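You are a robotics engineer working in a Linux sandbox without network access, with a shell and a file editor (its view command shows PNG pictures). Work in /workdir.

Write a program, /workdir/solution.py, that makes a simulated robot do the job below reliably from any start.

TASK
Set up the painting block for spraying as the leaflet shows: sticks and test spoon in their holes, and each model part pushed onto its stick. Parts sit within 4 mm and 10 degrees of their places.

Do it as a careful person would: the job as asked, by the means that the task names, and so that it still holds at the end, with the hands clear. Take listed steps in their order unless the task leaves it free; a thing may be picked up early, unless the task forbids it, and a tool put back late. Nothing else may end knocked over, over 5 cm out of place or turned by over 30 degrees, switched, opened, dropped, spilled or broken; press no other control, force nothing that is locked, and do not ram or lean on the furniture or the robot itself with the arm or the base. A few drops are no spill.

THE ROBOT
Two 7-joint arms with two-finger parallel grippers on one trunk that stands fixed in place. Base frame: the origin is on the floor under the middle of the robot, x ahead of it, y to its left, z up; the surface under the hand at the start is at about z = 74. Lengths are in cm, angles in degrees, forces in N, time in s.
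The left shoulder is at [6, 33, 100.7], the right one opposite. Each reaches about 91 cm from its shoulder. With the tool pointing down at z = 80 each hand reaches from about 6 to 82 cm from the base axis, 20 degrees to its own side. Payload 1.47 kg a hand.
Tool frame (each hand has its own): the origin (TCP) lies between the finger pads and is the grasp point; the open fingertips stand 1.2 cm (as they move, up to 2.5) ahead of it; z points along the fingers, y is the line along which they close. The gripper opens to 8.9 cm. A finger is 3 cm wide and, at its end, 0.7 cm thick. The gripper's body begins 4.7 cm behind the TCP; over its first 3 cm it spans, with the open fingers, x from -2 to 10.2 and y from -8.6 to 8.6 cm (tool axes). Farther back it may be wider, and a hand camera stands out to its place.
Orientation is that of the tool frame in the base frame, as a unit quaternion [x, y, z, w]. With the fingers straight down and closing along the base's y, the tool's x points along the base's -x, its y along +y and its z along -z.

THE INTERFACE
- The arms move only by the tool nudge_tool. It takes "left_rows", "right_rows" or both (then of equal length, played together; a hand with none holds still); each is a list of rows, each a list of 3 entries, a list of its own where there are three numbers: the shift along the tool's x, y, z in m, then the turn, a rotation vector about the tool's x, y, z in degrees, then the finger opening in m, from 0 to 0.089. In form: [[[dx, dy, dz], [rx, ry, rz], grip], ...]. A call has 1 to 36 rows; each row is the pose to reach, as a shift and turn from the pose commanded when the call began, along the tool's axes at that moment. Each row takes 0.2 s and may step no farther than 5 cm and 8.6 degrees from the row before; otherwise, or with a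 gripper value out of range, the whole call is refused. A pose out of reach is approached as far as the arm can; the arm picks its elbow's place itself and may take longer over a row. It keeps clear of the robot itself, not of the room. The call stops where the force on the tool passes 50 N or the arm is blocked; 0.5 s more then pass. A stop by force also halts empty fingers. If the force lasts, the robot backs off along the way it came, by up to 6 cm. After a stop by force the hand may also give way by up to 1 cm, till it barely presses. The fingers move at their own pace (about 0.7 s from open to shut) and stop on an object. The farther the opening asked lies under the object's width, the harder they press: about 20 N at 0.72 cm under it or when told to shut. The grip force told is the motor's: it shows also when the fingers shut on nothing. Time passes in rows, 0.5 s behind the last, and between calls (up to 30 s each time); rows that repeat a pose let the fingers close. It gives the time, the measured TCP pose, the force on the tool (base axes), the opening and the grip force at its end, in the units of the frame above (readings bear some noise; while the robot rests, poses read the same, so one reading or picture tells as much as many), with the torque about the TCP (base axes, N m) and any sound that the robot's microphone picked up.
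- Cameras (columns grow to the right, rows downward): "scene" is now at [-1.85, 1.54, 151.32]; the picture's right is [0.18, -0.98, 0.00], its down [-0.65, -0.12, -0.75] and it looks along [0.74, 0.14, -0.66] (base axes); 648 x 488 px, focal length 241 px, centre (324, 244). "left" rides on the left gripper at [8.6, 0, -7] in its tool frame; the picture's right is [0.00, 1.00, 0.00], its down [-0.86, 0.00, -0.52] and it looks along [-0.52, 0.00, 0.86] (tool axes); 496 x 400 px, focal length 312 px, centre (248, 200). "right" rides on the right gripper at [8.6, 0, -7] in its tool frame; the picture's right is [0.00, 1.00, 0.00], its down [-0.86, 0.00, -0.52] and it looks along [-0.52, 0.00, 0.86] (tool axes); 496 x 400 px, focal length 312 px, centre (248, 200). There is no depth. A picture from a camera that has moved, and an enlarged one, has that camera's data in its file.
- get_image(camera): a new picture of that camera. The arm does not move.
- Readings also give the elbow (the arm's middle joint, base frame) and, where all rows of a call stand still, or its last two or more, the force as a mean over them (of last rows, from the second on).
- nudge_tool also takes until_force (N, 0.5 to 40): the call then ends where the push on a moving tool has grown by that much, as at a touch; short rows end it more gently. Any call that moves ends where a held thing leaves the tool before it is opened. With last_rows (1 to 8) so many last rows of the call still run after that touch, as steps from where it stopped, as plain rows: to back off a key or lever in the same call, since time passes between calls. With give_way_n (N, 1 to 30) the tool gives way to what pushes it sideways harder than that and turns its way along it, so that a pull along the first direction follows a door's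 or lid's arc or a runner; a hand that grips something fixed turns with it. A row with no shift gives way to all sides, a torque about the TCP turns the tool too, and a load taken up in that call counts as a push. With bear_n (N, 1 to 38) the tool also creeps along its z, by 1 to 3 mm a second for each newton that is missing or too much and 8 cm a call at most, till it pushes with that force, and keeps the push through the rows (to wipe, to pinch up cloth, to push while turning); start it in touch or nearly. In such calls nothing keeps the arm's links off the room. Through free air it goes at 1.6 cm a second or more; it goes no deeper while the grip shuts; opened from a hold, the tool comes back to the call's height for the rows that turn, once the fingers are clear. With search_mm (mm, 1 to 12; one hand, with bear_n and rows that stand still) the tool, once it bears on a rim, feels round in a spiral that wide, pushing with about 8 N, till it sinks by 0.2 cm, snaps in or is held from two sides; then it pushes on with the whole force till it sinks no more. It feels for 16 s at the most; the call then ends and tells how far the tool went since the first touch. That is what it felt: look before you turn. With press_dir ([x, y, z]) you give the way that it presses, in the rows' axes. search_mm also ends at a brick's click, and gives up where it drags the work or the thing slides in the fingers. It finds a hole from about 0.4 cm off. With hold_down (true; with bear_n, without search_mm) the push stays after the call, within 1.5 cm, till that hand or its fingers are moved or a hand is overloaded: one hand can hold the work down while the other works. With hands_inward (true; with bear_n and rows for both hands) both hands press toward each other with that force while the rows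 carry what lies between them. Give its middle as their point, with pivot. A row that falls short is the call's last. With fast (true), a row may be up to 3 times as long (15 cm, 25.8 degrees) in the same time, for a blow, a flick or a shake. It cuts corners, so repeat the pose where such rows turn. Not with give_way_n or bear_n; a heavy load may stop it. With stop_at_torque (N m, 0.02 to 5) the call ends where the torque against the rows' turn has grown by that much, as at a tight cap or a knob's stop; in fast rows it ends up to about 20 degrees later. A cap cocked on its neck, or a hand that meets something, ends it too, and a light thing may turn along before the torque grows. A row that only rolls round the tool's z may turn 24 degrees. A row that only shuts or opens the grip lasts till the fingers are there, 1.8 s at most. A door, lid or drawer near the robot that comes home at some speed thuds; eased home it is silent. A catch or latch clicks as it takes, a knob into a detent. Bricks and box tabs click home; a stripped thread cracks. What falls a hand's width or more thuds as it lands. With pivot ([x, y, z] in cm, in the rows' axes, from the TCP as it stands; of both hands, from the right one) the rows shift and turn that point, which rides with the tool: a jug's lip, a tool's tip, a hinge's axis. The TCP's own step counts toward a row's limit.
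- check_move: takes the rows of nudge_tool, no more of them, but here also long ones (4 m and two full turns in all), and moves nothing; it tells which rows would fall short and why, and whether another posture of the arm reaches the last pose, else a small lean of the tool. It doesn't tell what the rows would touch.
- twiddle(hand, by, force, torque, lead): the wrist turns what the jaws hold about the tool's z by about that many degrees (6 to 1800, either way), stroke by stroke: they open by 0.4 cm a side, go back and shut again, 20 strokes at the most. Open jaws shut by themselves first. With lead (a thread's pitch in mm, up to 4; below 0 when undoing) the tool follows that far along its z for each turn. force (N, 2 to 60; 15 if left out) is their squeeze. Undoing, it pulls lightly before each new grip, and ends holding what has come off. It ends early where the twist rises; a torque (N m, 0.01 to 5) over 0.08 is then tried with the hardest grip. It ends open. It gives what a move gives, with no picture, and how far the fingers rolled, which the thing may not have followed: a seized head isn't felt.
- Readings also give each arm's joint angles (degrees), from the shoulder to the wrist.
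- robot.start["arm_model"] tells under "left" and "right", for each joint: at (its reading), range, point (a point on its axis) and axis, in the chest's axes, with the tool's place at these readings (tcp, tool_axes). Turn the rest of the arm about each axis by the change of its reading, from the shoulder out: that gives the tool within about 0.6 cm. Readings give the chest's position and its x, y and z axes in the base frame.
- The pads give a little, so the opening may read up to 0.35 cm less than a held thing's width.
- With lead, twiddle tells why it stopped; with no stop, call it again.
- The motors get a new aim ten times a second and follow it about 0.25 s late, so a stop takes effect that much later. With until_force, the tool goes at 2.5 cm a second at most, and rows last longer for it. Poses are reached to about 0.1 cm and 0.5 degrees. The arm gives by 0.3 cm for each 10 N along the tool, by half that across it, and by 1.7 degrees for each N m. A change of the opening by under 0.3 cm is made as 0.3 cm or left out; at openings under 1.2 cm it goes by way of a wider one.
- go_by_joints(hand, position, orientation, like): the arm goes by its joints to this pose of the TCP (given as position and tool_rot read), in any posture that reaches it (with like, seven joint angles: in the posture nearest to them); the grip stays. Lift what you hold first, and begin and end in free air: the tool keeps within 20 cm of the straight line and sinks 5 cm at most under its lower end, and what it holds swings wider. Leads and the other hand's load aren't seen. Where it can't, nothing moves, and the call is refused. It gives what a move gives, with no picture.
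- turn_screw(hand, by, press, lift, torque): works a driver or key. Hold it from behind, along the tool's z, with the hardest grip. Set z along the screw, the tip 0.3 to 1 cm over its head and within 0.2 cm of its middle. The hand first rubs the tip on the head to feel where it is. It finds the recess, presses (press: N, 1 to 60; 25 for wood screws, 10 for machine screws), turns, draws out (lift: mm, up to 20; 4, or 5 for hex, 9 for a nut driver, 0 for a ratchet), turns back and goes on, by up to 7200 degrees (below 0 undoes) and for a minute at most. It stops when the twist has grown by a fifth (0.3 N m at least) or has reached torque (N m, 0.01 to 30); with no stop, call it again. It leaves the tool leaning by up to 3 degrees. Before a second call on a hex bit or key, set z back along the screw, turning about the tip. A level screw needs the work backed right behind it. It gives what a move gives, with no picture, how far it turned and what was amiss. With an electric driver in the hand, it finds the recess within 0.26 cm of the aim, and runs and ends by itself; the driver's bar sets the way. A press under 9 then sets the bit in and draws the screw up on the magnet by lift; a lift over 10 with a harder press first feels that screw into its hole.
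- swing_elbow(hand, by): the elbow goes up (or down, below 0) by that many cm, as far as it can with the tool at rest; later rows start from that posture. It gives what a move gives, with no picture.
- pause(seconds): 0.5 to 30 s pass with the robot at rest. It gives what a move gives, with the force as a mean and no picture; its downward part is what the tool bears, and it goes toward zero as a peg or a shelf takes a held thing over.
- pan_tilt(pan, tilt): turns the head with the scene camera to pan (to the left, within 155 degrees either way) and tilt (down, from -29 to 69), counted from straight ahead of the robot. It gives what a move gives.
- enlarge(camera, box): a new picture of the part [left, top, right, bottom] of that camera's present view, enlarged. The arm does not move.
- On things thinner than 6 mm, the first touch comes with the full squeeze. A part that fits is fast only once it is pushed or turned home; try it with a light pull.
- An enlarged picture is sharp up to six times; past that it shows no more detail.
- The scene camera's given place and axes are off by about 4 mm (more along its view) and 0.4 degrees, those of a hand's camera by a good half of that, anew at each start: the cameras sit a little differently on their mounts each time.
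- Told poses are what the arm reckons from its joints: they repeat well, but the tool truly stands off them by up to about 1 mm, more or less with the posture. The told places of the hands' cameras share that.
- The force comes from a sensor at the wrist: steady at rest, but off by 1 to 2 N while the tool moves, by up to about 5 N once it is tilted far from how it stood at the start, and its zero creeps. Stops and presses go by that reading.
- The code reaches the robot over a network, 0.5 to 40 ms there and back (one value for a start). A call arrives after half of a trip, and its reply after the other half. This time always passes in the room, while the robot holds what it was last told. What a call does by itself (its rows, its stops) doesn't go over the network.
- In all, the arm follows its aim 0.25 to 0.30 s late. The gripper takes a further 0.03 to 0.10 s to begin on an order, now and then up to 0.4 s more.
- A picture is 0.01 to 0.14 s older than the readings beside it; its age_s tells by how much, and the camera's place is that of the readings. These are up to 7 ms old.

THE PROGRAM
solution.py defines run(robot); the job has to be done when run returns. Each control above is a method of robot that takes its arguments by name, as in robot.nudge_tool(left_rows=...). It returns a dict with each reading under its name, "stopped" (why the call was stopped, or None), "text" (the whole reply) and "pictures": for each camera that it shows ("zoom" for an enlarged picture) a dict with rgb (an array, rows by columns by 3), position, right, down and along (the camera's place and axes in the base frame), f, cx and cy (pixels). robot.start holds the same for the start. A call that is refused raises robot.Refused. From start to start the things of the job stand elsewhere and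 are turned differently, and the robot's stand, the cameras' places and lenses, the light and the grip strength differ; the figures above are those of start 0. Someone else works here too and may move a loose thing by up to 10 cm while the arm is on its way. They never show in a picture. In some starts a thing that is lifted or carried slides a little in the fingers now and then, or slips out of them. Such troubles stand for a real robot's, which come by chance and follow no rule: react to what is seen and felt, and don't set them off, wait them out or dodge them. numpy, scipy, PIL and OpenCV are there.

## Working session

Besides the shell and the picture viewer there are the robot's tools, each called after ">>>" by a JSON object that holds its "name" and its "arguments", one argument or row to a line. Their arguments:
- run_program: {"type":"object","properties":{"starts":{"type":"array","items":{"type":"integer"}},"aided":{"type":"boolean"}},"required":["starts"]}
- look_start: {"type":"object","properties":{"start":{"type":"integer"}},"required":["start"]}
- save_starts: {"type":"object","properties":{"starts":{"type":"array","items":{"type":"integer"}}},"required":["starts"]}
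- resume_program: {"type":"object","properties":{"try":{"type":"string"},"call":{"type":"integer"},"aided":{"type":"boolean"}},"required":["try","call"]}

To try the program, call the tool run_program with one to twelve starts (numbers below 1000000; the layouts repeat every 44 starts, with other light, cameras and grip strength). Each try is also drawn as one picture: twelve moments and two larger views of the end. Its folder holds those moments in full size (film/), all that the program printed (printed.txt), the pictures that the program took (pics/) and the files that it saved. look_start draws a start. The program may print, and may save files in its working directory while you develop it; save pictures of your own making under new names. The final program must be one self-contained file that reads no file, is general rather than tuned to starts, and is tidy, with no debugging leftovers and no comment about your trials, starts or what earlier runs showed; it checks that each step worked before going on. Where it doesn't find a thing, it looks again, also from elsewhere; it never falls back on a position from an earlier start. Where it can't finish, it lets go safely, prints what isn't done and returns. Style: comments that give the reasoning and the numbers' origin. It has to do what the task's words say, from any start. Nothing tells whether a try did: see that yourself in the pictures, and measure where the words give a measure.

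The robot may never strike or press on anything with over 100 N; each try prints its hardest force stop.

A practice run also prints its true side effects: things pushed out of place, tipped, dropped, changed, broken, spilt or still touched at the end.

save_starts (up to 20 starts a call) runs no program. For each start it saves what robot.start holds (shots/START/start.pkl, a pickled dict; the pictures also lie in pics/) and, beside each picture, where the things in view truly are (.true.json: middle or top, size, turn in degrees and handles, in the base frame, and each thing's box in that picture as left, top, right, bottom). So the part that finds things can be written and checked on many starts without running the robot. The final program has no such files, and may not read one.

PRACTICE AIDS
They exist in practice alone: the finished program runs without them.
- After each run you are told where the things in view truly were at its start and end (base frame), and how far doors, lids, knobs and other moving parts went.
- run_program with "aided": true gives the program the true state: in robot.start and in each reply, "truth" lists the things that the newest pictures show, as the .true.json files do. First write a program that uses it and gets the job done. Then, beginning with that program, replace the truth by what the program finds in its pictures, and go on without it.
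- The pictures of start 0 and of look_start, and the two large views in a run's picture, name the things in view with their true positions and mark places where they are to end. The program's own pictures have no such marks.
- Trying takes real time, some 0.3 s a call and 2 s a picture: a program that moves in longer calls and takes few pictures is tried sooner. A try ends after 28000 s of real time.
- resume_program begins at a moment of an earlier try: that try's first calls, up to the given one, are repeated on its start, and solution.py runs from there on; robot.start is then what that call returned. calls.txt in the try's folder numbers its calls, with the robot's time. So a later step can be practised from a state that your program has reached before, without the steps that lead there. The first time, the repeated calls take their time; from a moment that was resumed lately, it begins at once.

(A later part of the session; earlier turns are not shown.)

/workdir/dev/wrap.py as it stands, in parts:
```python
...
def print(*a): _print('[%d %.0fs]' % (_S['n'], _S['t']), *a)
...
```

>>> {"name": "run_program", "arguments": {
  "starts": [215,300,301,305,310,318,323,333,340,346,348,351]
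}}

```text
start 215: the program ran to its end; ended at 1021 s after 542 calls; force stops 0; side effects: none; picture: runs/038_start215/film.png
truly, at the start (base frame, cm): painting block middle [43.8, 21.0, 75.8], turned -90.0 degrees; short painting stick middle [38.5, 46.8, 78.8], turned -97.0 degrees; model wheel middle [24.8, 27.7, 74.7], turned 134.0 degrees; short painting stick middle [38.1, 42.6, 78.9], turned -97.0 degrees; model spinner middle [28.6, 13.2, 75.4], turned -59.0 degrees; short painting stick middle [37.6, 38.3, 78.9], turned -97.0 degrees; model wheel middle [49.1, -0.3, 74.7], turned 52.0 degrees; short painting stick middle [42.8, 46.3, 78.9], turned -97.0 degrees; model spinner middle [26.2, -6.7, 75.4], turned -165.0 degrees; tall painting stick middle [41.8, 37.7, 80.8], turned -97.0 degrees; primed drop tank middle [44.5, -7.6, 75.1], turned -163.0 degrees; tall painting stick middle [47.0, 45.8, 80.8], turned -97.0 degrees; round cowling middle [54.7, 22.3, 75.1], turned 50.0 degrees; tall painting stick middle [46.5, 41.5, 80.8], turned -97.0 degrees; primed drop tank middle [31.4, 19.7, 75.1], turned -148.0 degrees; tall painting stick middle [46.0, 37.2, 80.8], turned -97.0 degrees
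truly, at the end (base frame, cm): painting block middle [43.8, 21.0, 75.8], turned -90.0 degrees; short painting stick middle [40.7, 19.5, 79.0], turned -18.0 degrees; model wheel middle [40.7, 19.5, 82.8], turned -26.0 degrees; short painting stick middle [40.8, 13.6, 79.0], turned -172.0 degrees; model spinner middle [40.9, 13.5, 83.2], turned -15.0 degrees; model wheel middle [40.8, 31.1, 82.8], turned -165.0 degrees; model spinner middle [40.7, 25.3, 83.2], turned -14.0 degrees; tall painting stick middle [46.7, 19.5, 81.0], turned -88.0 degrees; primed drop tank middle [46.6, 31.2, 86.9], turned 0.0 degrees; tall painting stick middle [46.9, 13.5, 81.0], turned 159.0 degrees; round cowling middle [47.0, 13.5, 86.9], turned 25.0 degrees; tall painting stick middle [46.7, 31.1, 81.0], turned -93.0 degrees; primed drop tank middle [46.6, 19.6, 86.9], turned 1.0 degrees; tall painting stick middle [46.7, 25.3, 81.0], turned 15.0 degrees; round cowling middle [46.7, 25.4, 86.9], turned 148.0 degrees; test spoon middle [43.9, 9.8, 80.5], turned -90.0 degrees
Trouble: the cowling has left the fingers.
Everything is in its place.

start 300: the program ran to its end; ended at 992 s after 542 calls; force stops 0; side effects: none; picture: runs/038_start300/film.png
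truly, at the start (base frame, cm): painting block middle [51.4, 21.0, 75.8], turned -92.0 degrees; short painting stick middle [48.2, 47.9, 78.8], turned -90.0 degrees; model wheel middle [54.4, 1.7, 74.7], turned 5.0 degrees; short painting stick middle [48.1, 43.7, 78.9], turned -90.0 degrees; model spinner middle [39.7, 15.6, 75.4], turned 23.0 degrees; short painting stick middle [48.1, 39.4, 78.9], turned -90.0 degrees; model wheel middle [59.3, -3.8, 74.7], turned -179.0 degrees; short painting stick middle [52.5, 48.0, 78.9], turned -90.0 degrees; model spinner middle [63.6, 25.8, 75.4], turned 173.0 degrees; tall painting stick middle [52.4, 39.3, 80.8], turned -90.0 degrees; primed drop tank middle [45.7, 1.6, 75.1], turned 175.0 degrees; tall painting stick middle [56.7, 47.8, 80.8], turned -90.0 degrees; round cowling middle [36.2, 21.4, 75.1], turned 64.0 degrees; tall painting stick middle [56.7, 43.5, 80.8], turned -90.0 degrees; primed drop tank middle [48.5, -8.1, 75.1], turned 162.0 degrees; tall painting stick middle [56.7, 39.2, 80.8], turned -90.0 degrees
truly, at the end (base frame, cm): painting block middle [51.4, 21.0, 75.8], turned -92.0 degrees; short painting stick middle [48.2, 19.5, 79.0], turned -43.0 degrees; model wheel middle [48.1, 19.5, 82.8], turned 102.0 degrees; short painting stick middle [48.5, 25.3, 79.0], turned -180.0 degrees; model spinner middle [48.4, 25.3, 83.2], turned 146.0 degrees; short painting stick middle [48.6, 31.0, 79.0], turned -157.0 degrees; model wheel middle [48.5, 30.9, 82.8], turned -115.0 degrees; short painting stick middle [48.1, 13.7, 79.0], turned -170.0 degrees; model spinner middle [48.1, 13.7, 83.2], turned -140.0 degrees; tall painting stick middle [54.2, 19.2, 81.0], turned -92.0 degrees; primed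 drop tank middle [54.4, 31.0, 86.9], turned -2.0 degrees; tall painting stick middle [54.2, 13.4, 81.0], turned 158.0 degrees; round cowling middle [54.3, 13.4, 86.9], turned -159.0 degrees; tall painting stick middle [54.5, 30.9, 81.0], turned -105.0 degrees; primed drop tank middle [54.1, 19.1, 86.9], turned -1.0 degrees; tall painting stick middle [54.5, 25.1, 81.0], turned 17.0 degrees
Trouble: the cowling has left the fingers.
Everything is in its place.

start 301: the program ran to its end; ended at 999 s after 553 calls; force stops 0; side effects: none; picture: runs/038_start301/film.png
truly, at the start (base frame, cm): painting block middle [63.4, 5.0, 75.8], turned -92.0 degrees; short painting stick middle [47.4, 31.7, 78.8], turned -83.0 degrees; model wheel middle [74.4, -0.1, 74.7], turned -53.0 degrees; short painting stick middle [47.9, 27.5, 78.9], turned -83.0 degrees; model spinner middle [71.2, -22.7, 75.4], turned -99.0 degrees; short painting stick middle [48.4, 23.2, 78.9], turned -83.0 degrees; model wheel middle [49.2, -24.6, 74.7], turned 66.0 degrees; short painting stick middle [51.6, 32.3, 78.9], turned -83.0 degrees; model spinner middle [44.4, -6.0, 75.4], turned 127.0 degrees; tall painting stick middle [52.6, 23.6, 80.8], turned -83.0 degrees; primed drop tank middle [59.8, -18.1, 75.1], turned -131.0 degrees; tall painting stick middle [55.9, 32.7, 80.8], turned -83.0 degrees; round cowling middle [74.1, -12.6, 75.1], turned -156.0 degrees; tall painting stick middle [56.4, 28.4, 80.8], turned -83.0 degrees; primed drop tank middle [58.7, -25.8, 75.1], turned 162.0 degrees; tall painting stick middle [56.9, 24.1, 80.8], turned -83.0 degrees
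truly, at the end (base frame, cm): painting block middle [63.4, 5.0, 75.8], turned -92.0 degrees; short painting stick middle [60.4, 3.5, 79.0], turned -140.0 degrees; model wheel middle [60.8, 15.2, 82.8], turned 36.0 degrees; short painting stick middle [60.5, 9.3, 79.0], turned 8.0 degrees; model spinner middle [59.9, -2.1, 83.2], turned -134.0 degrees; short painting stick middle [60.8, 15.1, 79.0], turned -134.0 degrees; model wheel middle [60.4, 3.5, 82.8], turned 145.0 degrees; short painting stick middle [60.0, -2.2, 79.0], turned 20.0 degrees; model spinner middle [60.4, 9.3, 83.2], turned -94.0 degrees; tall painting stick middle [66.2, 3.2, 81.0], turned -107.0 degrees; primed drop tank middle [66.6, 14.7, 86.9], turned -2.0 degrees; tall painting stick middle [66.0, -2.6, 81.0], turned -103.0 degrees; round cowling middle [65.9, -2.7, 86.9], turned -21.0 degrees; tall painting stick middle [66.7, 14.8, 81.0], turned -100.0 degrees; primed drop tank middle [66.2, 3.2, 86.9], turned -2.0 degrees; tall painting stick middle [66.5, 9.1, 81.0], turned 16.0 degrees
Everything is in its place.

start 305: the program ran to its end; ended at 919 s after 501 calls; force stops 0; side effects: none; picture: runs/038_start305/film.png
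truly, at the start (base frame, cm): painting block middle [64.2, 14.1, 75.8], turned -91.0 degrees; short painting stick middle [47.6, 39.8, 78.8], turned -87.0 degrees; model wheel middle [45.1, 22.8, 74.7], turned -37.0 degrees; short painting stick middle [47.8, 35.5, 78.9], turned -87.0 degrees; model spinner middle [44.7, -11.9, 75.4], turned -143.0 degrees; short painting stick middle [48.0, 31.2, 78.9], turned -87.0 degrees; model wheel middle [44.0, 7.9, 74.7], turned 15.0 degrees; short painting stick middle [51.8, 40.1, 78.9], turned -87.0 degrees; model spinner middle [84.4, -5.1, 75.4], turned 69.0 degrees; tall painting stick middle [52.3, 31.4, 80.8], turned -87.0 degrees; primed drop tank middle [51.3, 2.1, 75.1], turned -109.0 degrees; tall painting stick middle [56.1, 40.2, 80.8], turned -87.0 degrees; round cowling middle [52.8, 20.1, 75.1], turned -98.0 degrees; tall painting stick middle [56.3, 35.9, 80.8], turned -87.0 degrees; primed drop tank middle [67.0, -5.5, 75.1], turned -23.0 degrees; tall painting stick middle [56.6, 31.6, 80.8], turned -87.0 degrees
truly, at the end (base frame, cm): painting block middle [64.2, 14.1, 75.8], turned -91.0 degrees; short painting stick middle [61.2, 12.4, 79.0], turned -45.0 degrees; model wheel middle [61.2, 12.3, 82.8], turned 74.0 degrees; short painting stick middle [61.2, 18.4, 79.0], turned -12.0 degrees; model spinner middle [61.2, 18.4, 83.2], turned 6.0 degrees; short painting stick middle [61.2, 24.1, 79.0], turned -134.0 degrees; model wheel middle [61.2, 24.2, 82.8], turned 153.0 degrees; short painting stick middle [61.2, 6.7, 79.0], turned -170.0 degrees; model spinner middle [61.3, 6.7, 83.2], turned 7.0 degrees; tall painting stick middle [67.1, 12.4, 81.0], turned -90.0 degrees; primed drop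 tank middle [67.1, 24.2, 86.9], turned -1.0 degrees; tall painting stick middle [67.2, 6.6, 81.0], turned 159.0 degrees; round cowling middle [67.4, 18.3, 86.9], turned -115.0 degrees; tall painting stick middle [67.2, 24.1, 81.0], turned -95.0 degrees; primed drop tank middle [67.0, 12.3, 86.9], turned -1.0 degrees; tall painting stick middle [67.3, 18.3, 81.0], turned 14.0 degrees
Everything is in its place.

start 310: the program ran to its end; ended at 1158 s after 607 calls; force stops 0; side effects: none; picture: runs/038_start310/film.png
truly, at the start (base frame, cm): painting block middle [58.8, 21.0, 75.8], turned -90.0 degrees; short painting stick middle [51.7, 46.5, 78.8], turned -95.0 degrees; model wheel middle [39.9, -9.2, 74.7], turned 89.0 degrees; short painting stick middle [51.3, 42.3, 78.9], turned -95.0 degrees; model spinner middle [47.4, 22.3, 75.4], turned -150.0 degrees; short painting stick middle [51.0, 38.0, 78.9], turned -95.0 degrees; model wheel middle [69.7, 16.9, 74.7], turned -144.0 degrees; short painting stick middle [56.0, 46.2, 78.9], turned -95.0 degrees; model spinner middle [42.1, 20.6, 75.4], turned -165.0 degrees; tall painting stick middle [55.2, 37.5, 80.8], turned -95.0 degrees; primed drop tank middle [51.9, 2.2, 75.1], turned -80.0 degrees; tall painting stick middle [60.2, 45.7, 80.8], turned -95.0 degrees; round cowling middle [55.6, -6.3, 75.1], turned 120.0 degrees; tall painting stick middle [59.8, 41.4, 80.8], turned -95.0 degrees; primed drop tank middle [62.9, -2.1, 75.1], turned 66.0 degrees; tall painting stick middle [59.5, 37.1, 80.8], turned -95.0 degrees
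truly, at the end (base frame, cm): painting block middle [58.8, 21.0, 75.8], turned -90.0 degrees; short painting stick middle [55.8, 19.3, 79.0], turned -41.0 degrees; model wheel middle [55.7, 19.2, 82.8], turned -160.0 degrees; short painting stick middle [55.8, 25.3, 79.0], turned -165.0 degrees; model spinner middle [55.8, 13.7, 83.2], turned 161.0 degrees; short painting stick middle [55.8, 31.0, 79.0], turned 180.0 degrees; model wheel middle [55.7, 31.1, 82.8], turned 79.0 degrees; short painting stick middle [55.8, 13.7, 79.0], turned -168.0 degrees; model spinner middle [55.7, 25.3, 83.2], turned -46.0 degrees; tall painting stick middle [61.7, 19.4, 81.0], turned -87.0 degrees; primed drop tank middle [61.6, 31.1, 86.9], turned 0.0 degrees; tall painting stick middle [61.8, 13.7, 81.0], turned 15.0 degrees; round cowling middle [61.7, 25.4, 86.9], turned -152.0 degrees; tall painting stick middle [61.7, 31.0, 81.0], turned -90.0 degrees; primed drop tank middle [61.6, 19.3, 86.9], turned 0.0 degrees; tall painting stick middle [61.7, 25.3, 81.0], turned 17.0 degrees
Trouble: the wheel has left the fingers.
Everything is in its place.

start 318: the program ran to its end; ended at 1156 s after 603 calls; force stops 0; side effects: none; picture: runs/038_start318/film.png
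truly, at the start (base frame, cm): painting block middle [68.5, 0.6, 75.8], turned -85.0 degrees; short painting stick middle [59.3, 28.0, 78.8], turned -91.0 degrees; model wheel middle [51.2, -12.7, 74.7], turned 5.0 degrees; short painting stick middle [59.3, 23.7, 78.9], turned -91.0 degrees; model spinner middle [68.0, -17.0, 75.4], turned -88.0 degrees; short painting stick middle [59.2, 19.4, 78.9], turned -91.0 degrees; model wheel middle [54.6, -2.8, 74.7], turned -56.0 degrees; short painting stick middle [63.6, 28.0, 78.9], turned -91.0 degrees; model spinner middle [53.1, 2.7, 75.4], turned -89.0 degrees; tall painting stick middle [63.5, 19.3, 80.8], turned -91.0 degrees; primed drop tank middle [80.8, -7.3, 75.1], turned 80.0 degrees; round cowling middle [60.3, -21.5, 75.1], turned -35.0 degrees; tall painting stick middle [67.8, 23.5, 80.8], turned -91.0 degrees; primed drop tank middle [78.7, -22.3, 75.1], turned -149.0 degrees; tall painting stick middle [67.8, 19.2, 80.8], turned -91.0 degrees; round cowling middle [62.1, -29.2, 75.1], turned 65.0 degrees
truly, at the end (base frame, cm): painting block middle [68.5, 0.6, 75.8], turned -85.0 degrees; short painting stick middle [65.6, -1.2, 79.0], turned -36.0 degrees; model wheel middle [64.5, 10.4, 82.8], turned 164.0 degrees; short painting stick middle [65.1, 4.6, 79.0], turned 20.0 degrees; model spinner middle [66.0, -6.9, 83.2], turned 152.0 degrees; short painting stick middle [64.6, 10.4, 79.0], turned -133.0 degrees; model wheel middle [65.5, -1.2, 82.8], turned 80.0 degrees; short painting stick middle [66.1, -7.0, 79.0], turned -165.0 degrees; model spinner middle [65.1, 4.6, 83.2], turned 8.0 degrees; tall painting stick middle [71.5, -0.7, 81.0], turned -38.0 degrees; primed drop tank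 middle [70.6, 10.7, 86.9], turned 5.0 degrees; tall painting stick middle [72.1, -6.6, 81.0], turned -55.0 degrees; round cowling middle [70.9, 5.2, 86.9], turned -66.0 degrees; tall painting stick middle [70.5, 10.8, 81.0], turned 104.0 degrees; primed drop tank middle [71.5, -0.8, 86.9], turned 5.0 degrees; tall painting stick middle [71.0, 5.1, 81.0], turned -134.0 degrees
Trouble: the stand is no longer where it was.
Everything is in its place.

start 323: the program ran to its end; ended at 1052 s after 597 calls; force stops 0; side effects: none; picture: runs/038_start323/film.png
truly, at the start (base frame, cm): painting block middle [69.8, 9.9, 75.8], turned -90.0 degrees; short painting stick middle [59.4, 37.9, 78.8], turned -93.0 degrees; model wheel middle [80.0, -9.2, 74.7], turned -52.0 degrees; short painting stick middle [59.2, 33.7, 78.9], turned -93.0 degrees; model spinner middle [57.4, -7.4, 75.4], turned -164.0 degrees; short painting stick middle [59.0, 29.4, 78.9], turned -93.0 degrees; model wheel middle [59.8, 23.3, 74.7], turned -39.0 degrees; short painting stick middle [63.7, 37.8, 78.9], turned -93.0 degrees; model spinner middle [51.0, 16.2, 75.4], turned 29.0 degrees; tall painting stick middle [63.2, 29.1, 80.8], turned -93.0 degrees; primed drop tank middle [66.6, -9.3, 75.1], turned -94.0 degrees; tall painting stick middle [67.9, 37.5, 80.8], turned -93.0 degrees; round cowling middle [52.8, 2.3, 75.1], turned 63.0 degrees; tall painting stick middle [67.7, 33.2, 80.8], turned -93.0 degrees; primed drop tank middle [89.1, -19.7, 75.1], turned -28.0 degrees; tall painting stick middle [67.5, 28.9, 80.8], turned -93.0 degrees
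truly, at the end (base frame, cm): painting block middle [69.8, 9.9, 75.8], turned -90.0 degrees; short painting stick middle [66.7, 8.2, 79.0], turned -41.0 degrees; model wheel middle [66.7, 8.2, 82.8], turned -71.0 degrees; short painting stick middle [66.7, 14.1, 79.0], turned -11.0 degrees; model spinner middle [66.6, 14.1, 83.2], turned -27.0 degrees; short painting stick middle [66.7, 19.8, 79.0], turned -178.0 degrees; model wheel middle [66.6, 19.8, 82.8], turned 12.0 degrees; short painting stick middle [66.8, 2.5, 79.0], turned -168.0 degrees; model spinner middle [66.8, 2.5, 83.2], turned 158.0 degrees; tall painting stick middle [72.9, 2.4, 81.0], turned -39.0 degrees; primed drop tank middle [72.6, 20.0, 86.9], turned 0.0 degrees; tall painting stick middle [72.7, 8.4, 81.0], turned 130.0 degrees; round cowling middle [72.6, 14.1, 86.9], turned 114.0 degrees; tall painting stick middle [72.6, 20.0, 81.0], turned -76.0 degrees; primed drop tank middle [72.7, 8.5, 86.9], turned 0.0 degrees; tall painting stick middle [72.7, 14.1, 81.0], turned -117.0 degrees
Trouble: the robot finds no way for its right arm.
Everything is in its place.

start 333: the program ran to its end; ended at 1010 s after 546 calls; force stops 0; side effects: none; picture: runs/038_start333/film.png
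truly, at the start (base frame, cm): painting block middle [66.9, 0.5, 75.8], turned -79.0 degrees; short painting stick middle [45.7, 21.7, 78.8], turned -95.0 degrees; model wheel middle [47.0, -3.5, 74.7], turned -180.0 degrees; short painting stick middle [45.4, 17.5, 78.9], turned -95.0 degrees; model spinner middle [54.3, -9.5, 75.4], turned -165.0 degrees; short painting stick middle [45.0, 13.2, 78.9], turned -95.0 degrees; model wheel middle [51.0, 5.6, 74.7], turned 28.0 degrees; short painting stick middle [50.0, 21.4, 78.9], turned -95.0 degrees; model spinner middle [54.5, -29.0, 75.4], turned 121.0 degrees; tall painting stick middle [49.3, 12.8, 80.8], turned -95.0 degrees; primed drop tank middle [60.0, -18.8, 75.1], turned 122.0 degrees; tall painting stick middle [54.2, 21.0, 80.8], turned -95.0 degrees; round cowling middle [47.1, -19.3, 75.1], turned -25.0 degrees; tall painting stick middle [53.9, 16.7, 80.8], turned -95.0 degrees; primed drop tank middle [45.4, -29.7, 75.1], turned -152.0 degrees; tall painting stick middle [53.5, 12.4, 80.8], turned -95.0 degrees
truly, at the end (base frame, cm): painting block middle [66.9, 0.5, 75.8], turned -79.0 degrees; short painting stick middle [65.3, -7.4, 79.0], turned -155.0 degrees; model wheel middle [64.3, -1.6, 82.8], turned -100.0 degrees; short painting stick middle [64.3, -1.6, 79.0], turned 163.0 degrees; model spinner middle [65.2, -7.4, 83.2], turned -75.0 degrees; short painting stick middle [62.1, 9.8, 79.0], turned -169.0 degrees; model wheel middle [62.1, 9.9, 82.8], turned -36.0 degrees; short painting stick middle [63.1, 4.0, 79.0], turned -68.0 degrees; model spinner middle [63.1, 3.9, 83.2], turned -135.0 degrees; tall painting stick middle [71.3, -6.3, 81.0], turned -35.0 degrees; primed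 drop tank middle [67.7, 11.0, 86.9], turned 11.0 degrees; tall painting stick middle [70.0, -0.6, 81.0], turned -19.0 degrees; round cowling middle [71.4, -6.3, 86.9], turned -58.0 degrees; tall painting stick middle [67.8, 11.0, 81.0], turned 51.0 degrees; primed drop tank middle [70.0, -0.6, 86.9], turned 11.0 degrees; tall painting stick middle [69.1, 5.2, 81.0], turned -137.0 degrees
Trouble: the cowling has left the fingers.
Everything is in its place.

start 340: the program ran to its end; ended at 927 s after 504 calls; force stops 0; side effects: none; picture: runs/038_start340/film.png
truly, at the start (base frame, cm): painting block middle [68.5, 6.3, 75.8], turned -108.0 degrees; short painting stick middle [53.0, 32.1, 78.8], turned -88.0 degrees; model wheel middle [74.9, -15.8, 74.7], turned -177.0 degrees; short painting stick middle [53.1, 27.9, 78.9], turned -89.0 degrees; model spinner middle [44.1, -22.3, 75.4], turned -95.0 degrees; short painting stick middle [53.2, 23.6, 78.9], turned -89.0 degrees; model wheel middle [44.7, 8.8, 74.7], turned 8.0 degrees; short painting stick middle [57.3, 32.3, 78.9], turned -89.0 degrees; model spinner middle [46.1, -12.0, 75.4], turned -136.0 degrees; tall painting stick middle [57.4, 23.6, 80.8], turned -89.0 degrees; primed drop tank middle [50.6, 8.3, 75.1], turned -79.0 degrees; tall painting stick middle [61.5, 32.3, 80.8], turned -89.0 degrees; round cowling middle [62.3, -15.2, 75.1], turned 27.0 degrees; tall painting stick middle [61.6, 28.0, 80.8], turned -89.0 degrees; primed drop tank middle [49.4, -1.9, 75.1], turned -74.0 degrees; tall painting stick middle [61.7, 23.7, 80.8], turned -89.0 degrees
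truly, at the end (base frame, cm): painting block middle [68.5, 6.3, 75.8], turned -108.0 degrees; short painting stick middle [65.1, 5.6, 79.0], turned -59.0 degrees; model wheel middle [65.1, 5.6, 82.8], turned -174.0 degrees; short painting stick middle [66.9, 11.2, 79.0], turned -15.0 degrees; model spinner middle [63.3, 0.3, 83.2], turned 136.0 degrees; short painting stick middle [68.7, 16.8, 79.0], turned -149.0 degrees; model wheel middle [68.7, 16.9, 82.8], turned 130.0 degrees; short painting stick middle [63.3, 0.2, 79.0], turned 173.0 degrees; model spinner middle [67.0, 11.1, 83.2], turned -4.0 degrees; tall painting stick middle [69.0, -1.6, 81.0], turned -47.0 degrees; primed drop tank middle [70.7, 4.1, 86.9], turned -18.0 degrees; tall painting stick middle [74.3, 14.9, 81.0], turned 130.0 degrees; round cowling middle [72.8, 9.2, 86.9], turned 18.0 degrees; tall painting stick middle [72.7, 9.3, 81.0], turned 119.0 degrees; primed drop tank middle [74.2, 14.8, 86.9], turned -18.0 degrees; tall painting stick middle [70.8, 4.0, 81.0], turned -139.0 degrees
Everything is in its place.

start 346: the program ran to its end; ended at 1085 s after 556 calls; force stops 0; side effects: none; picture: runs/038_start346/film.png
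truly, at the start (base frame, cm): painting block middle [64.2, 7.6, 75.8], turned -91.0 degrees; short painting stick middle [57.0, 32.6, 78.8], turned -88.0 degrees; model wheel middle [47.3, 4.9, 74.7], turned -154.0 degrees; short painting stick middle [57.1, 28.3, 78.9], turned -88.0 degrees; model spinner middle [65.1, -8.9, 75.4], turned -156.0 degrees; short painting stick middle [57.3, 24.0, 78.9], turned -88.0 degrees; model wheel middle [50.0, -18.9, 74.7], turned 46.0 degrees; short painting stick middle [61.3, 32.8, 78.9], turned -88.0 degrees; model spinner middle [67.1, -16.2, 75.4], turned 70.0 degrees; tall painting stick middle [61.5, 24.1, 80.8], turned -88.0 degrees; primed drop tank middle [49.0, 16.7, 75.1], turned 172.0 degrees; tall painting stick middle [65.5, 32.8, 80.8], turned -88.0 degrees; round cowling middle [58.4, -18.3, 75.1], turned -160.0 degrees; tall painting stick middle [65.7, 28.5, 80.8], turned -88.0 degrees; primed drop tank middle [84.3, -24.6, 75.1], turned -133.0 degrees; tall painting stick middle [65.8, 24.2, 80.8], turned -88.0 degrees
truly, at the end (base frame, cm): painting block middle [64.2, 7.6, 75.8], turned -91.0 degrees; short painting stick middle [61.1, 6.1, 79.0], turned -43.0 degrees; model wheel middle [61.3, 17.8, 82.8], turned -18.0 degrees; short painting stick middle [61.4, 11.8, 79.0], turned -2.0 degrees; model spinner middle [61.2, 0.0, 83.2], turned 103.0 degrees; short painting stick middle [61.4, 17.7, 79.0], turned -133.0 degrees; model wheel middle [61.1, 6.2, 82.8], turned 97.0 degrees; short painting stick middle [61.1, 0.1, 79.0], turned -171.0 degrees; model spinner middle [61.4, 11.8, 83.2], turned 150.0 degrees; tall painting stick middle [67.1, 6.0, 81.0], turned 50.0 degrees; primed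 drop tank middle [67.3, 17.7, 86.9], turned -2.0 degrees; tall painting stick middle [67.0, 0.2, 81.0], turned -123.0 degrees; round cowling middle [67.4, 11.9, 86.9], turned 173.0 degrees; tall painting stick middle [67.4, 17.6, 81.0], turned -93.0 degrees; primed drop tank middle [67.0, 6.0, 86.9], turned -1.0 degrees; tall painting stick middle [67.4, 11.8, 81.0], turned 16.0 degrees
Trouble: the drop tank is not where it should be.
Everything is in its place.

start 348: the program ran to its end; ended at 1026 s after 558 calls; force stops 0; side effects: none; picture: runs/038_start348/film.png
truly, at the start (base frame, cm): painting block middle [67.4, 1.4, 75.8], turned -89.0 degrees; short painting stick middle [70.5, 30.2, 78.8], turned -81.0 degrees; model wheel middle [65.3, -23.3, 74.7], turned 55.0 degrees; short painting stick middle [71.2, 26.0, 78.9], turned -81.0 degrees; model spinner middle [70.6, -16.3, 75.4], turned 42.0 degrees; short painting stick middle [71.9, 21.7, 78.9], turned -81.0 degrees; model wheel middle [50.3, 4.5, 74.7], turned -96.0 degrees; short painting stick middle [74.7, 30.9, 78.9], turned -81.0 degrees; model spinner middle [64.0, -16.9, 75.4], turned -18.0 degrees; tall painting stick middle [76.1, 22.3, 80.8], turned -81.0 degrees; primed drop tank middle [56.7, -0.8, 75.1], turned 69.0 degrees; tall painting stick middle [79.0, 31.5, 80.8], turned -81.0 degrees; round cowling middle [53.5, -21.4, 75.1], turned -84.0 degrees; tall painting stick middle [79.7, 27.3, 80.8], turned -81.0 degrees; primed drop tank middle [77.0, 3.7, 75.1], turned 99.0 degrees; tall painting stick middle [80.4, 23.0, 80.8], turned -81.0 degrees
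truly, at the end (base frame, cm): painting block middle [67.4, 1.4, 75.8], turned -89.0 degrees; short painting stick middle [64.4, -0.3, 79.0], turned -42.0 degrees; model wheel middle [64.3, -0.3, 82.8], turned 10.0 degrees; short painting stick middle [64.3, 5.5, 79.0], turned 19.0 degrees; model spinner middle [64.5, -6.1, 83.2], turned 146.0 degrees; short painting stick middle [64.2, 11.4, 79.0], turned -133.0 degrees; model wheel middle [64.1, 11.5, 82.8], turned 45.0 degrees; short painting stick middle [64.5, -6.1, 79.0], turned -10.0 degrees; model spinner middle [64.2, 5.5, 83.2], turned -129.0 degrees; tall painting stick middle [70.4, -5.9, 81.0], turned -59.0 degrees; primed drop tank middle [70.2, -0.3, 86.9], turned 0.0 degrees; tall painting stick middle [70.2, 11.4, 81.0], turned -134.0 degrees; round cowling middle [70.2, 5.8, 86.9], turned -67.0 degrees; tall painting stick middle [70.3, 5.7, 81.0], turned -130.0 degrees; primed drop tank middle [70.1, 11.4, 86.9], turned 0.0 degrees; tall painting stick middle [70.3, -0.2, 81.0], turned -164.0 degrees
Everything is in its place.

start 351: the program ran to its end; ended at 1073 s after 582 calls; force stops 0; side effects: none; picture: runs/038_start351/film.png
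truly, at the start (base frame, cm): painting block middle [72.4, 14.9, 75.8], turned -101.0 degrees; short painting stick middle [62.3, 41.1, 78.8], turned -91.0 degrees; model wheel middle [67.3, -11.2, 74.7], turned -153.0 degrees; short painting stick middle [62.2, 36.9, 78.9], turned -91.0 degrees; model spinner middle [57.6, -2.4, 75.4], turned 139.0 degrees; short painting stick middle [62.1, 32.6, 78.9], turned -91.0 degrees; model wheel middle [54.3, -15.5, 74.7], turned -117.0 degrees; short painting stick middle [66.6, 41.0, 78.9], turned -91.0 degrees; model spinner middle [76.4, -3.0, 75.4], turned -63.0 degrees; tall painting stick middle [66.3, 32.3, 80.8], turned -91.0 degrees; primed drop tank middle [55.3, 24.4, 75.1], turned 132.0 degrees; tall painting stick middle [70.8, 40.8, 80.8], turned -91.0 degrees; round cowling middle [54.4, 12.6, 75.1], turned -80.0 degrees; tall painting stick middle [70.7, 36.5, 80.8], turned -91.0 degrees; primed drop tank middle [83.7, -12.3, 75.1], turned -62.0 degrees; tall painting stick middle [70.6, 32.2, 80.8], turned -91.0 degrees
truly, at the end (base frame, cm): painting block middle [72.4, 14.9, 75.8], turned -101.0 degrees; short painting stick middle [69.1, 13.9, 79.0], turned -54.0 degrees; model wheel middle [69.1, 13.9, 82.8], turned -118.0 degrees; short painting stick middle [70.2, 19.6, 79.0], turned -22.0 degrees; model spinner middle [68.0, 8.3, 83.2], turned -92.0 degrees; short painting stick middle [71.3, 25.3, 79.0], turned 175.0 degrees; model wheel middle [71.3, 25.4, 82.8], turned -37.0 degrees; short painting stick middle [68.0, 8.2, 79.0], turned -179.0 degrees; model spinner middle [70.2, 19.6, 83.2], turned 7.0 degrees; tall painting stick middle [73.9, 7.0, 81.0], turned 4.0 degrees; primed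 drop tank middle [77.1, 24.2, 86.9], turned -11.0 degrees; tall painting stick middle [77.1, 24.2, 81.0], turned 167.0 degrees; round cowling middle [76.0, 18.2, 86.9], turned -33.0 degrees; tall painting stick middle [76.1, 18.4, 81.0], turned 11.0 degrees; primed drop tank middle [74.9, 12.9, 86.9], turned -11.0 degrees; tall painting stick middle [74.9, 12.8, 81.0], turned -72.0 degrees
Trouble: the drop tank is not where it should be.
Everything is in its place.
```

```bash
cd /workdir; cat dev/endmont.py; ls runs/038_start215; python3 dev/endmont.py 038 215 300 301 305; cp dev/endmont.png dev/endmont_a.png; python3 dev/endmont.py 038 310 318 323 333; cp dev/endmont.png dev/endmont_b.png; python3 dev/endmont.py 038 340 346 348 351; cp dev/endmont.png dev/endmont_c.png; cat dev/tr.py
```

```text
import sys,glob,os,re
from PIL import Image, ImageDraw
run=sys.argv[1]; starts=sys.argv[2:]
rows=[]
for s in starts:
    d=f'/workdir/runs/{run}_start{s}/pics'
    fs=sorted(glob.glob(d+'/*.png'),key=lambda f:int(os.path.basename(f).split('_')[0]))
    z=[f for f in fs if 'zoom' in f][-1]
    h=[f for f in fs if 'left' in f or 'right' in f][-3:]
    rows.append((s,[z]+h))
W,H=496,400
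im=Image.new('RGB',(W*4,H*len(rows)))
dr=ImageDraw.Draw(im)
for r,(s,fs) in enumerate(rows):
    for c,f in enumerate(fs):
        a=Image.open(f).convert('RGB'); a.thumbnail((W,H)); im.paste(a,(c*W,r*H)); dr.text((c*W+4,r*H+4),f'{s} {os.path.basename(f)}',fill=(255,255,0))
im.save('/workdir/dev/endmont.png')
calls.txt
film
film.png
pics
printed.txt
solution.py
import sys,glob,os
from PIL import Image, ImageDraw
W,H=330,266
rows=[]
for d in sys.argv[1:]:
    fs=sorted(glob.glob(f'/workdir/runs/{d}/pics/*.png'),key=lambda f:int(os.path.basename(f).split('_')[0]))
    sc=[i for i,f in enumerate(fs) if 'scene' in f]
    i=sc[3]
    rows.append((d,[fs[sc[2]+1]]+fs[i-3:i]+[fs[i+1]]+[fs[i+4]]))
im=Image.new('RGB',(W*6,H*len(rows))); dr=ImageDraw.Draw(im)
for r,(d,fs) in enumerate(rows):
    for c,f in enumerate(fs):
        a=Image.open(f).convert('RGB'); a.thumbnail((W,H)); im.paste(a,(c*W,r*H)); dr.text((c*W+4,r*H+4),d[-2:]+' '+os.path.basename(f),fill=(255,255,0))
im.save('/workdir/dev/m.png')
```

```bash
cd /workdir; cat > dev/chk38.py <<'EOF'
import numpy as np
D={
215:((43.8,21.0,-90),dict(w=[(40.7,19.5),(40.8,31.1)],s=[(40.9,13.5),(40.7,25.3)],t=[(46.6,31.2),(46.6,19.6)],c=[(47.0,13.5),(46.7,25.4)])),
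300:((51.4,21.0,-92),dict(w=[(48.1,19.5),(48.5,30.9)],s=[(48.4,25.3),(48.1,13.7)],t=[(54.4,31.0),(54.1,19.1)],c=[(54.3,13.4)])),
301:((63.4,5.0,-92),dict(w=[(60.8,15.2),(60.4,3.5)],s=[(59.9,-2.1),(60.4,9.3)],t=[(66.6,14.7),(66.2,3.2)],c=[(65.9,-2.7)])),
305:((64.2,14.1,-91),dict(w=[(61.2,12.3),(61.2,24.2)],s=[(61.2,18.4),(61.3,6.7)],t=[(67.1,24.2),(67.0,12.3)],c=[(67.4,18.3)])),
310:((58.8,21.0,-90),dict(w=[(55.7,19.2),(55.7,31.1)],s=[(55.8,13.7),(55.7,25.3)],t=[(61.6,31.1),(61.6,19.3)],c=[(61.7,25.4)])),
318:((68.5,.6,-85),dict(w=[(64.5,10.4),(65.5,-1.2)],s=[(66.0,-6.9),(65.1,4.6)],t=[(70.6,10.7),(71.5,-.8)],c=[(70.9,5.2)])),
323:((69.8,9.9,-90),dict(w=[(66.7,8.2),(66.6,19.8)],s=[(66.6,14.1),(66.8,2.5)],t=[(72.6,20.0),(72.7,8.5)],c=[(72.6,14.1)])),
333:((66.9,.5,-79),dict(w=[(64.3,-1.6),(62.1,9.9)],s=[(65.2,-7.4),(63.1,3.9)],t=[(67.7,11.0),(70.0,-.6)],c=[(71.4,-6.3)])),
340:((68.5,6.3,-108),dict(w=[(65.1,5.6),(68.7,16.9)],s=[(63.3,.3),(67.0,11.1)],t=[(70.7,4.1),(74.2,14.8)],c=[(72.8,9.2)])),
346:((64.2,7.6,-91),dict(w=[(61.3,17.8),(61.1,6.2)],s=[(61.2,0),(61.4,11.8)],t=[(67.3,17.7),(67.0,6.0)],c=[(67.4,11.9)])),
348:((67.4,1.4,-89),dict(w=[(64.3,-.3),(64.1,11.5)],s=[(64.5,-6.1),(64.2,5.5)],t=[(70.2,-.3),(70.1,11.4)],c=[(70.2,5.8)])),
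351:((72.4,14.9,-101),dict(w=[(69.1,13.9),(71.3,25.4)],s=[(68.0,8.3),(70.2,19.6)],t=[(77.1,24.2),(74.9,12.9)],c=[(76.0,18.2)])),
}
H=dict(w=[(-10,-3),(1.6,-3)],s=[(-4.2,-3),(7.4,-3)],t=[(-10,3),(1.6,3)],c=[(-4.2,3),(7.4,3)])
for s,((x,y,a),P) in D.items():
    a=np.radians(a);R=np.array([[np.cos(a),-np.sin(a)],[np.sin(a),np.cos(a)]])
    out=[]
    for k in P:
        for p in P[k]:
            out.append(f'{k}{10*min(np.linalg.norm(R@h+[x,y]-p) for h in H[k]):.1f}')
    print(s,' '.join(out))
EOF
python3 dev/chk38.py
```

```text
215 w1.4 w1.0 s1.4 s1.4 t2.8 t2.8 c2.2 c2.2
300 w2.5 w3.2 s1.5 s0.4 t3.6 t3.1 c1.9
301 w1.1 w0.5 s3.1 s1.5 t2.4 t1.7 c3.1
305 w2.5 w1.8 s0.9 s2.3 t3.1 t2.3 c1.4
310 w2.2 w1.4 s1.0 s1.4 t2.2 t2.2 c2.2
318 w1.7 w1.6 s2.1 s0.9 t1.2 t1.4 c2.7
323 w1.4 w2.2 s2.0 s0.0 t2.2 t2.2 c2.0
333 w0.6 w1.6 s1.8 s1.6 t2.6 t1.8 c1.8
340 w1.2 w1.7 s1.3 s1.3 t3.0 t2.6 c2.2
346 w1.7 w1.6 s2.8 s1.4 t1.7 t1.8 c2.0
348 w1.4 w2.0 s0.6 s1.4 t2.7 t1.3 c1.9
351 w0.5 w1.3 s1.0 s0.6 t1.6 t2.0 c2.9
```

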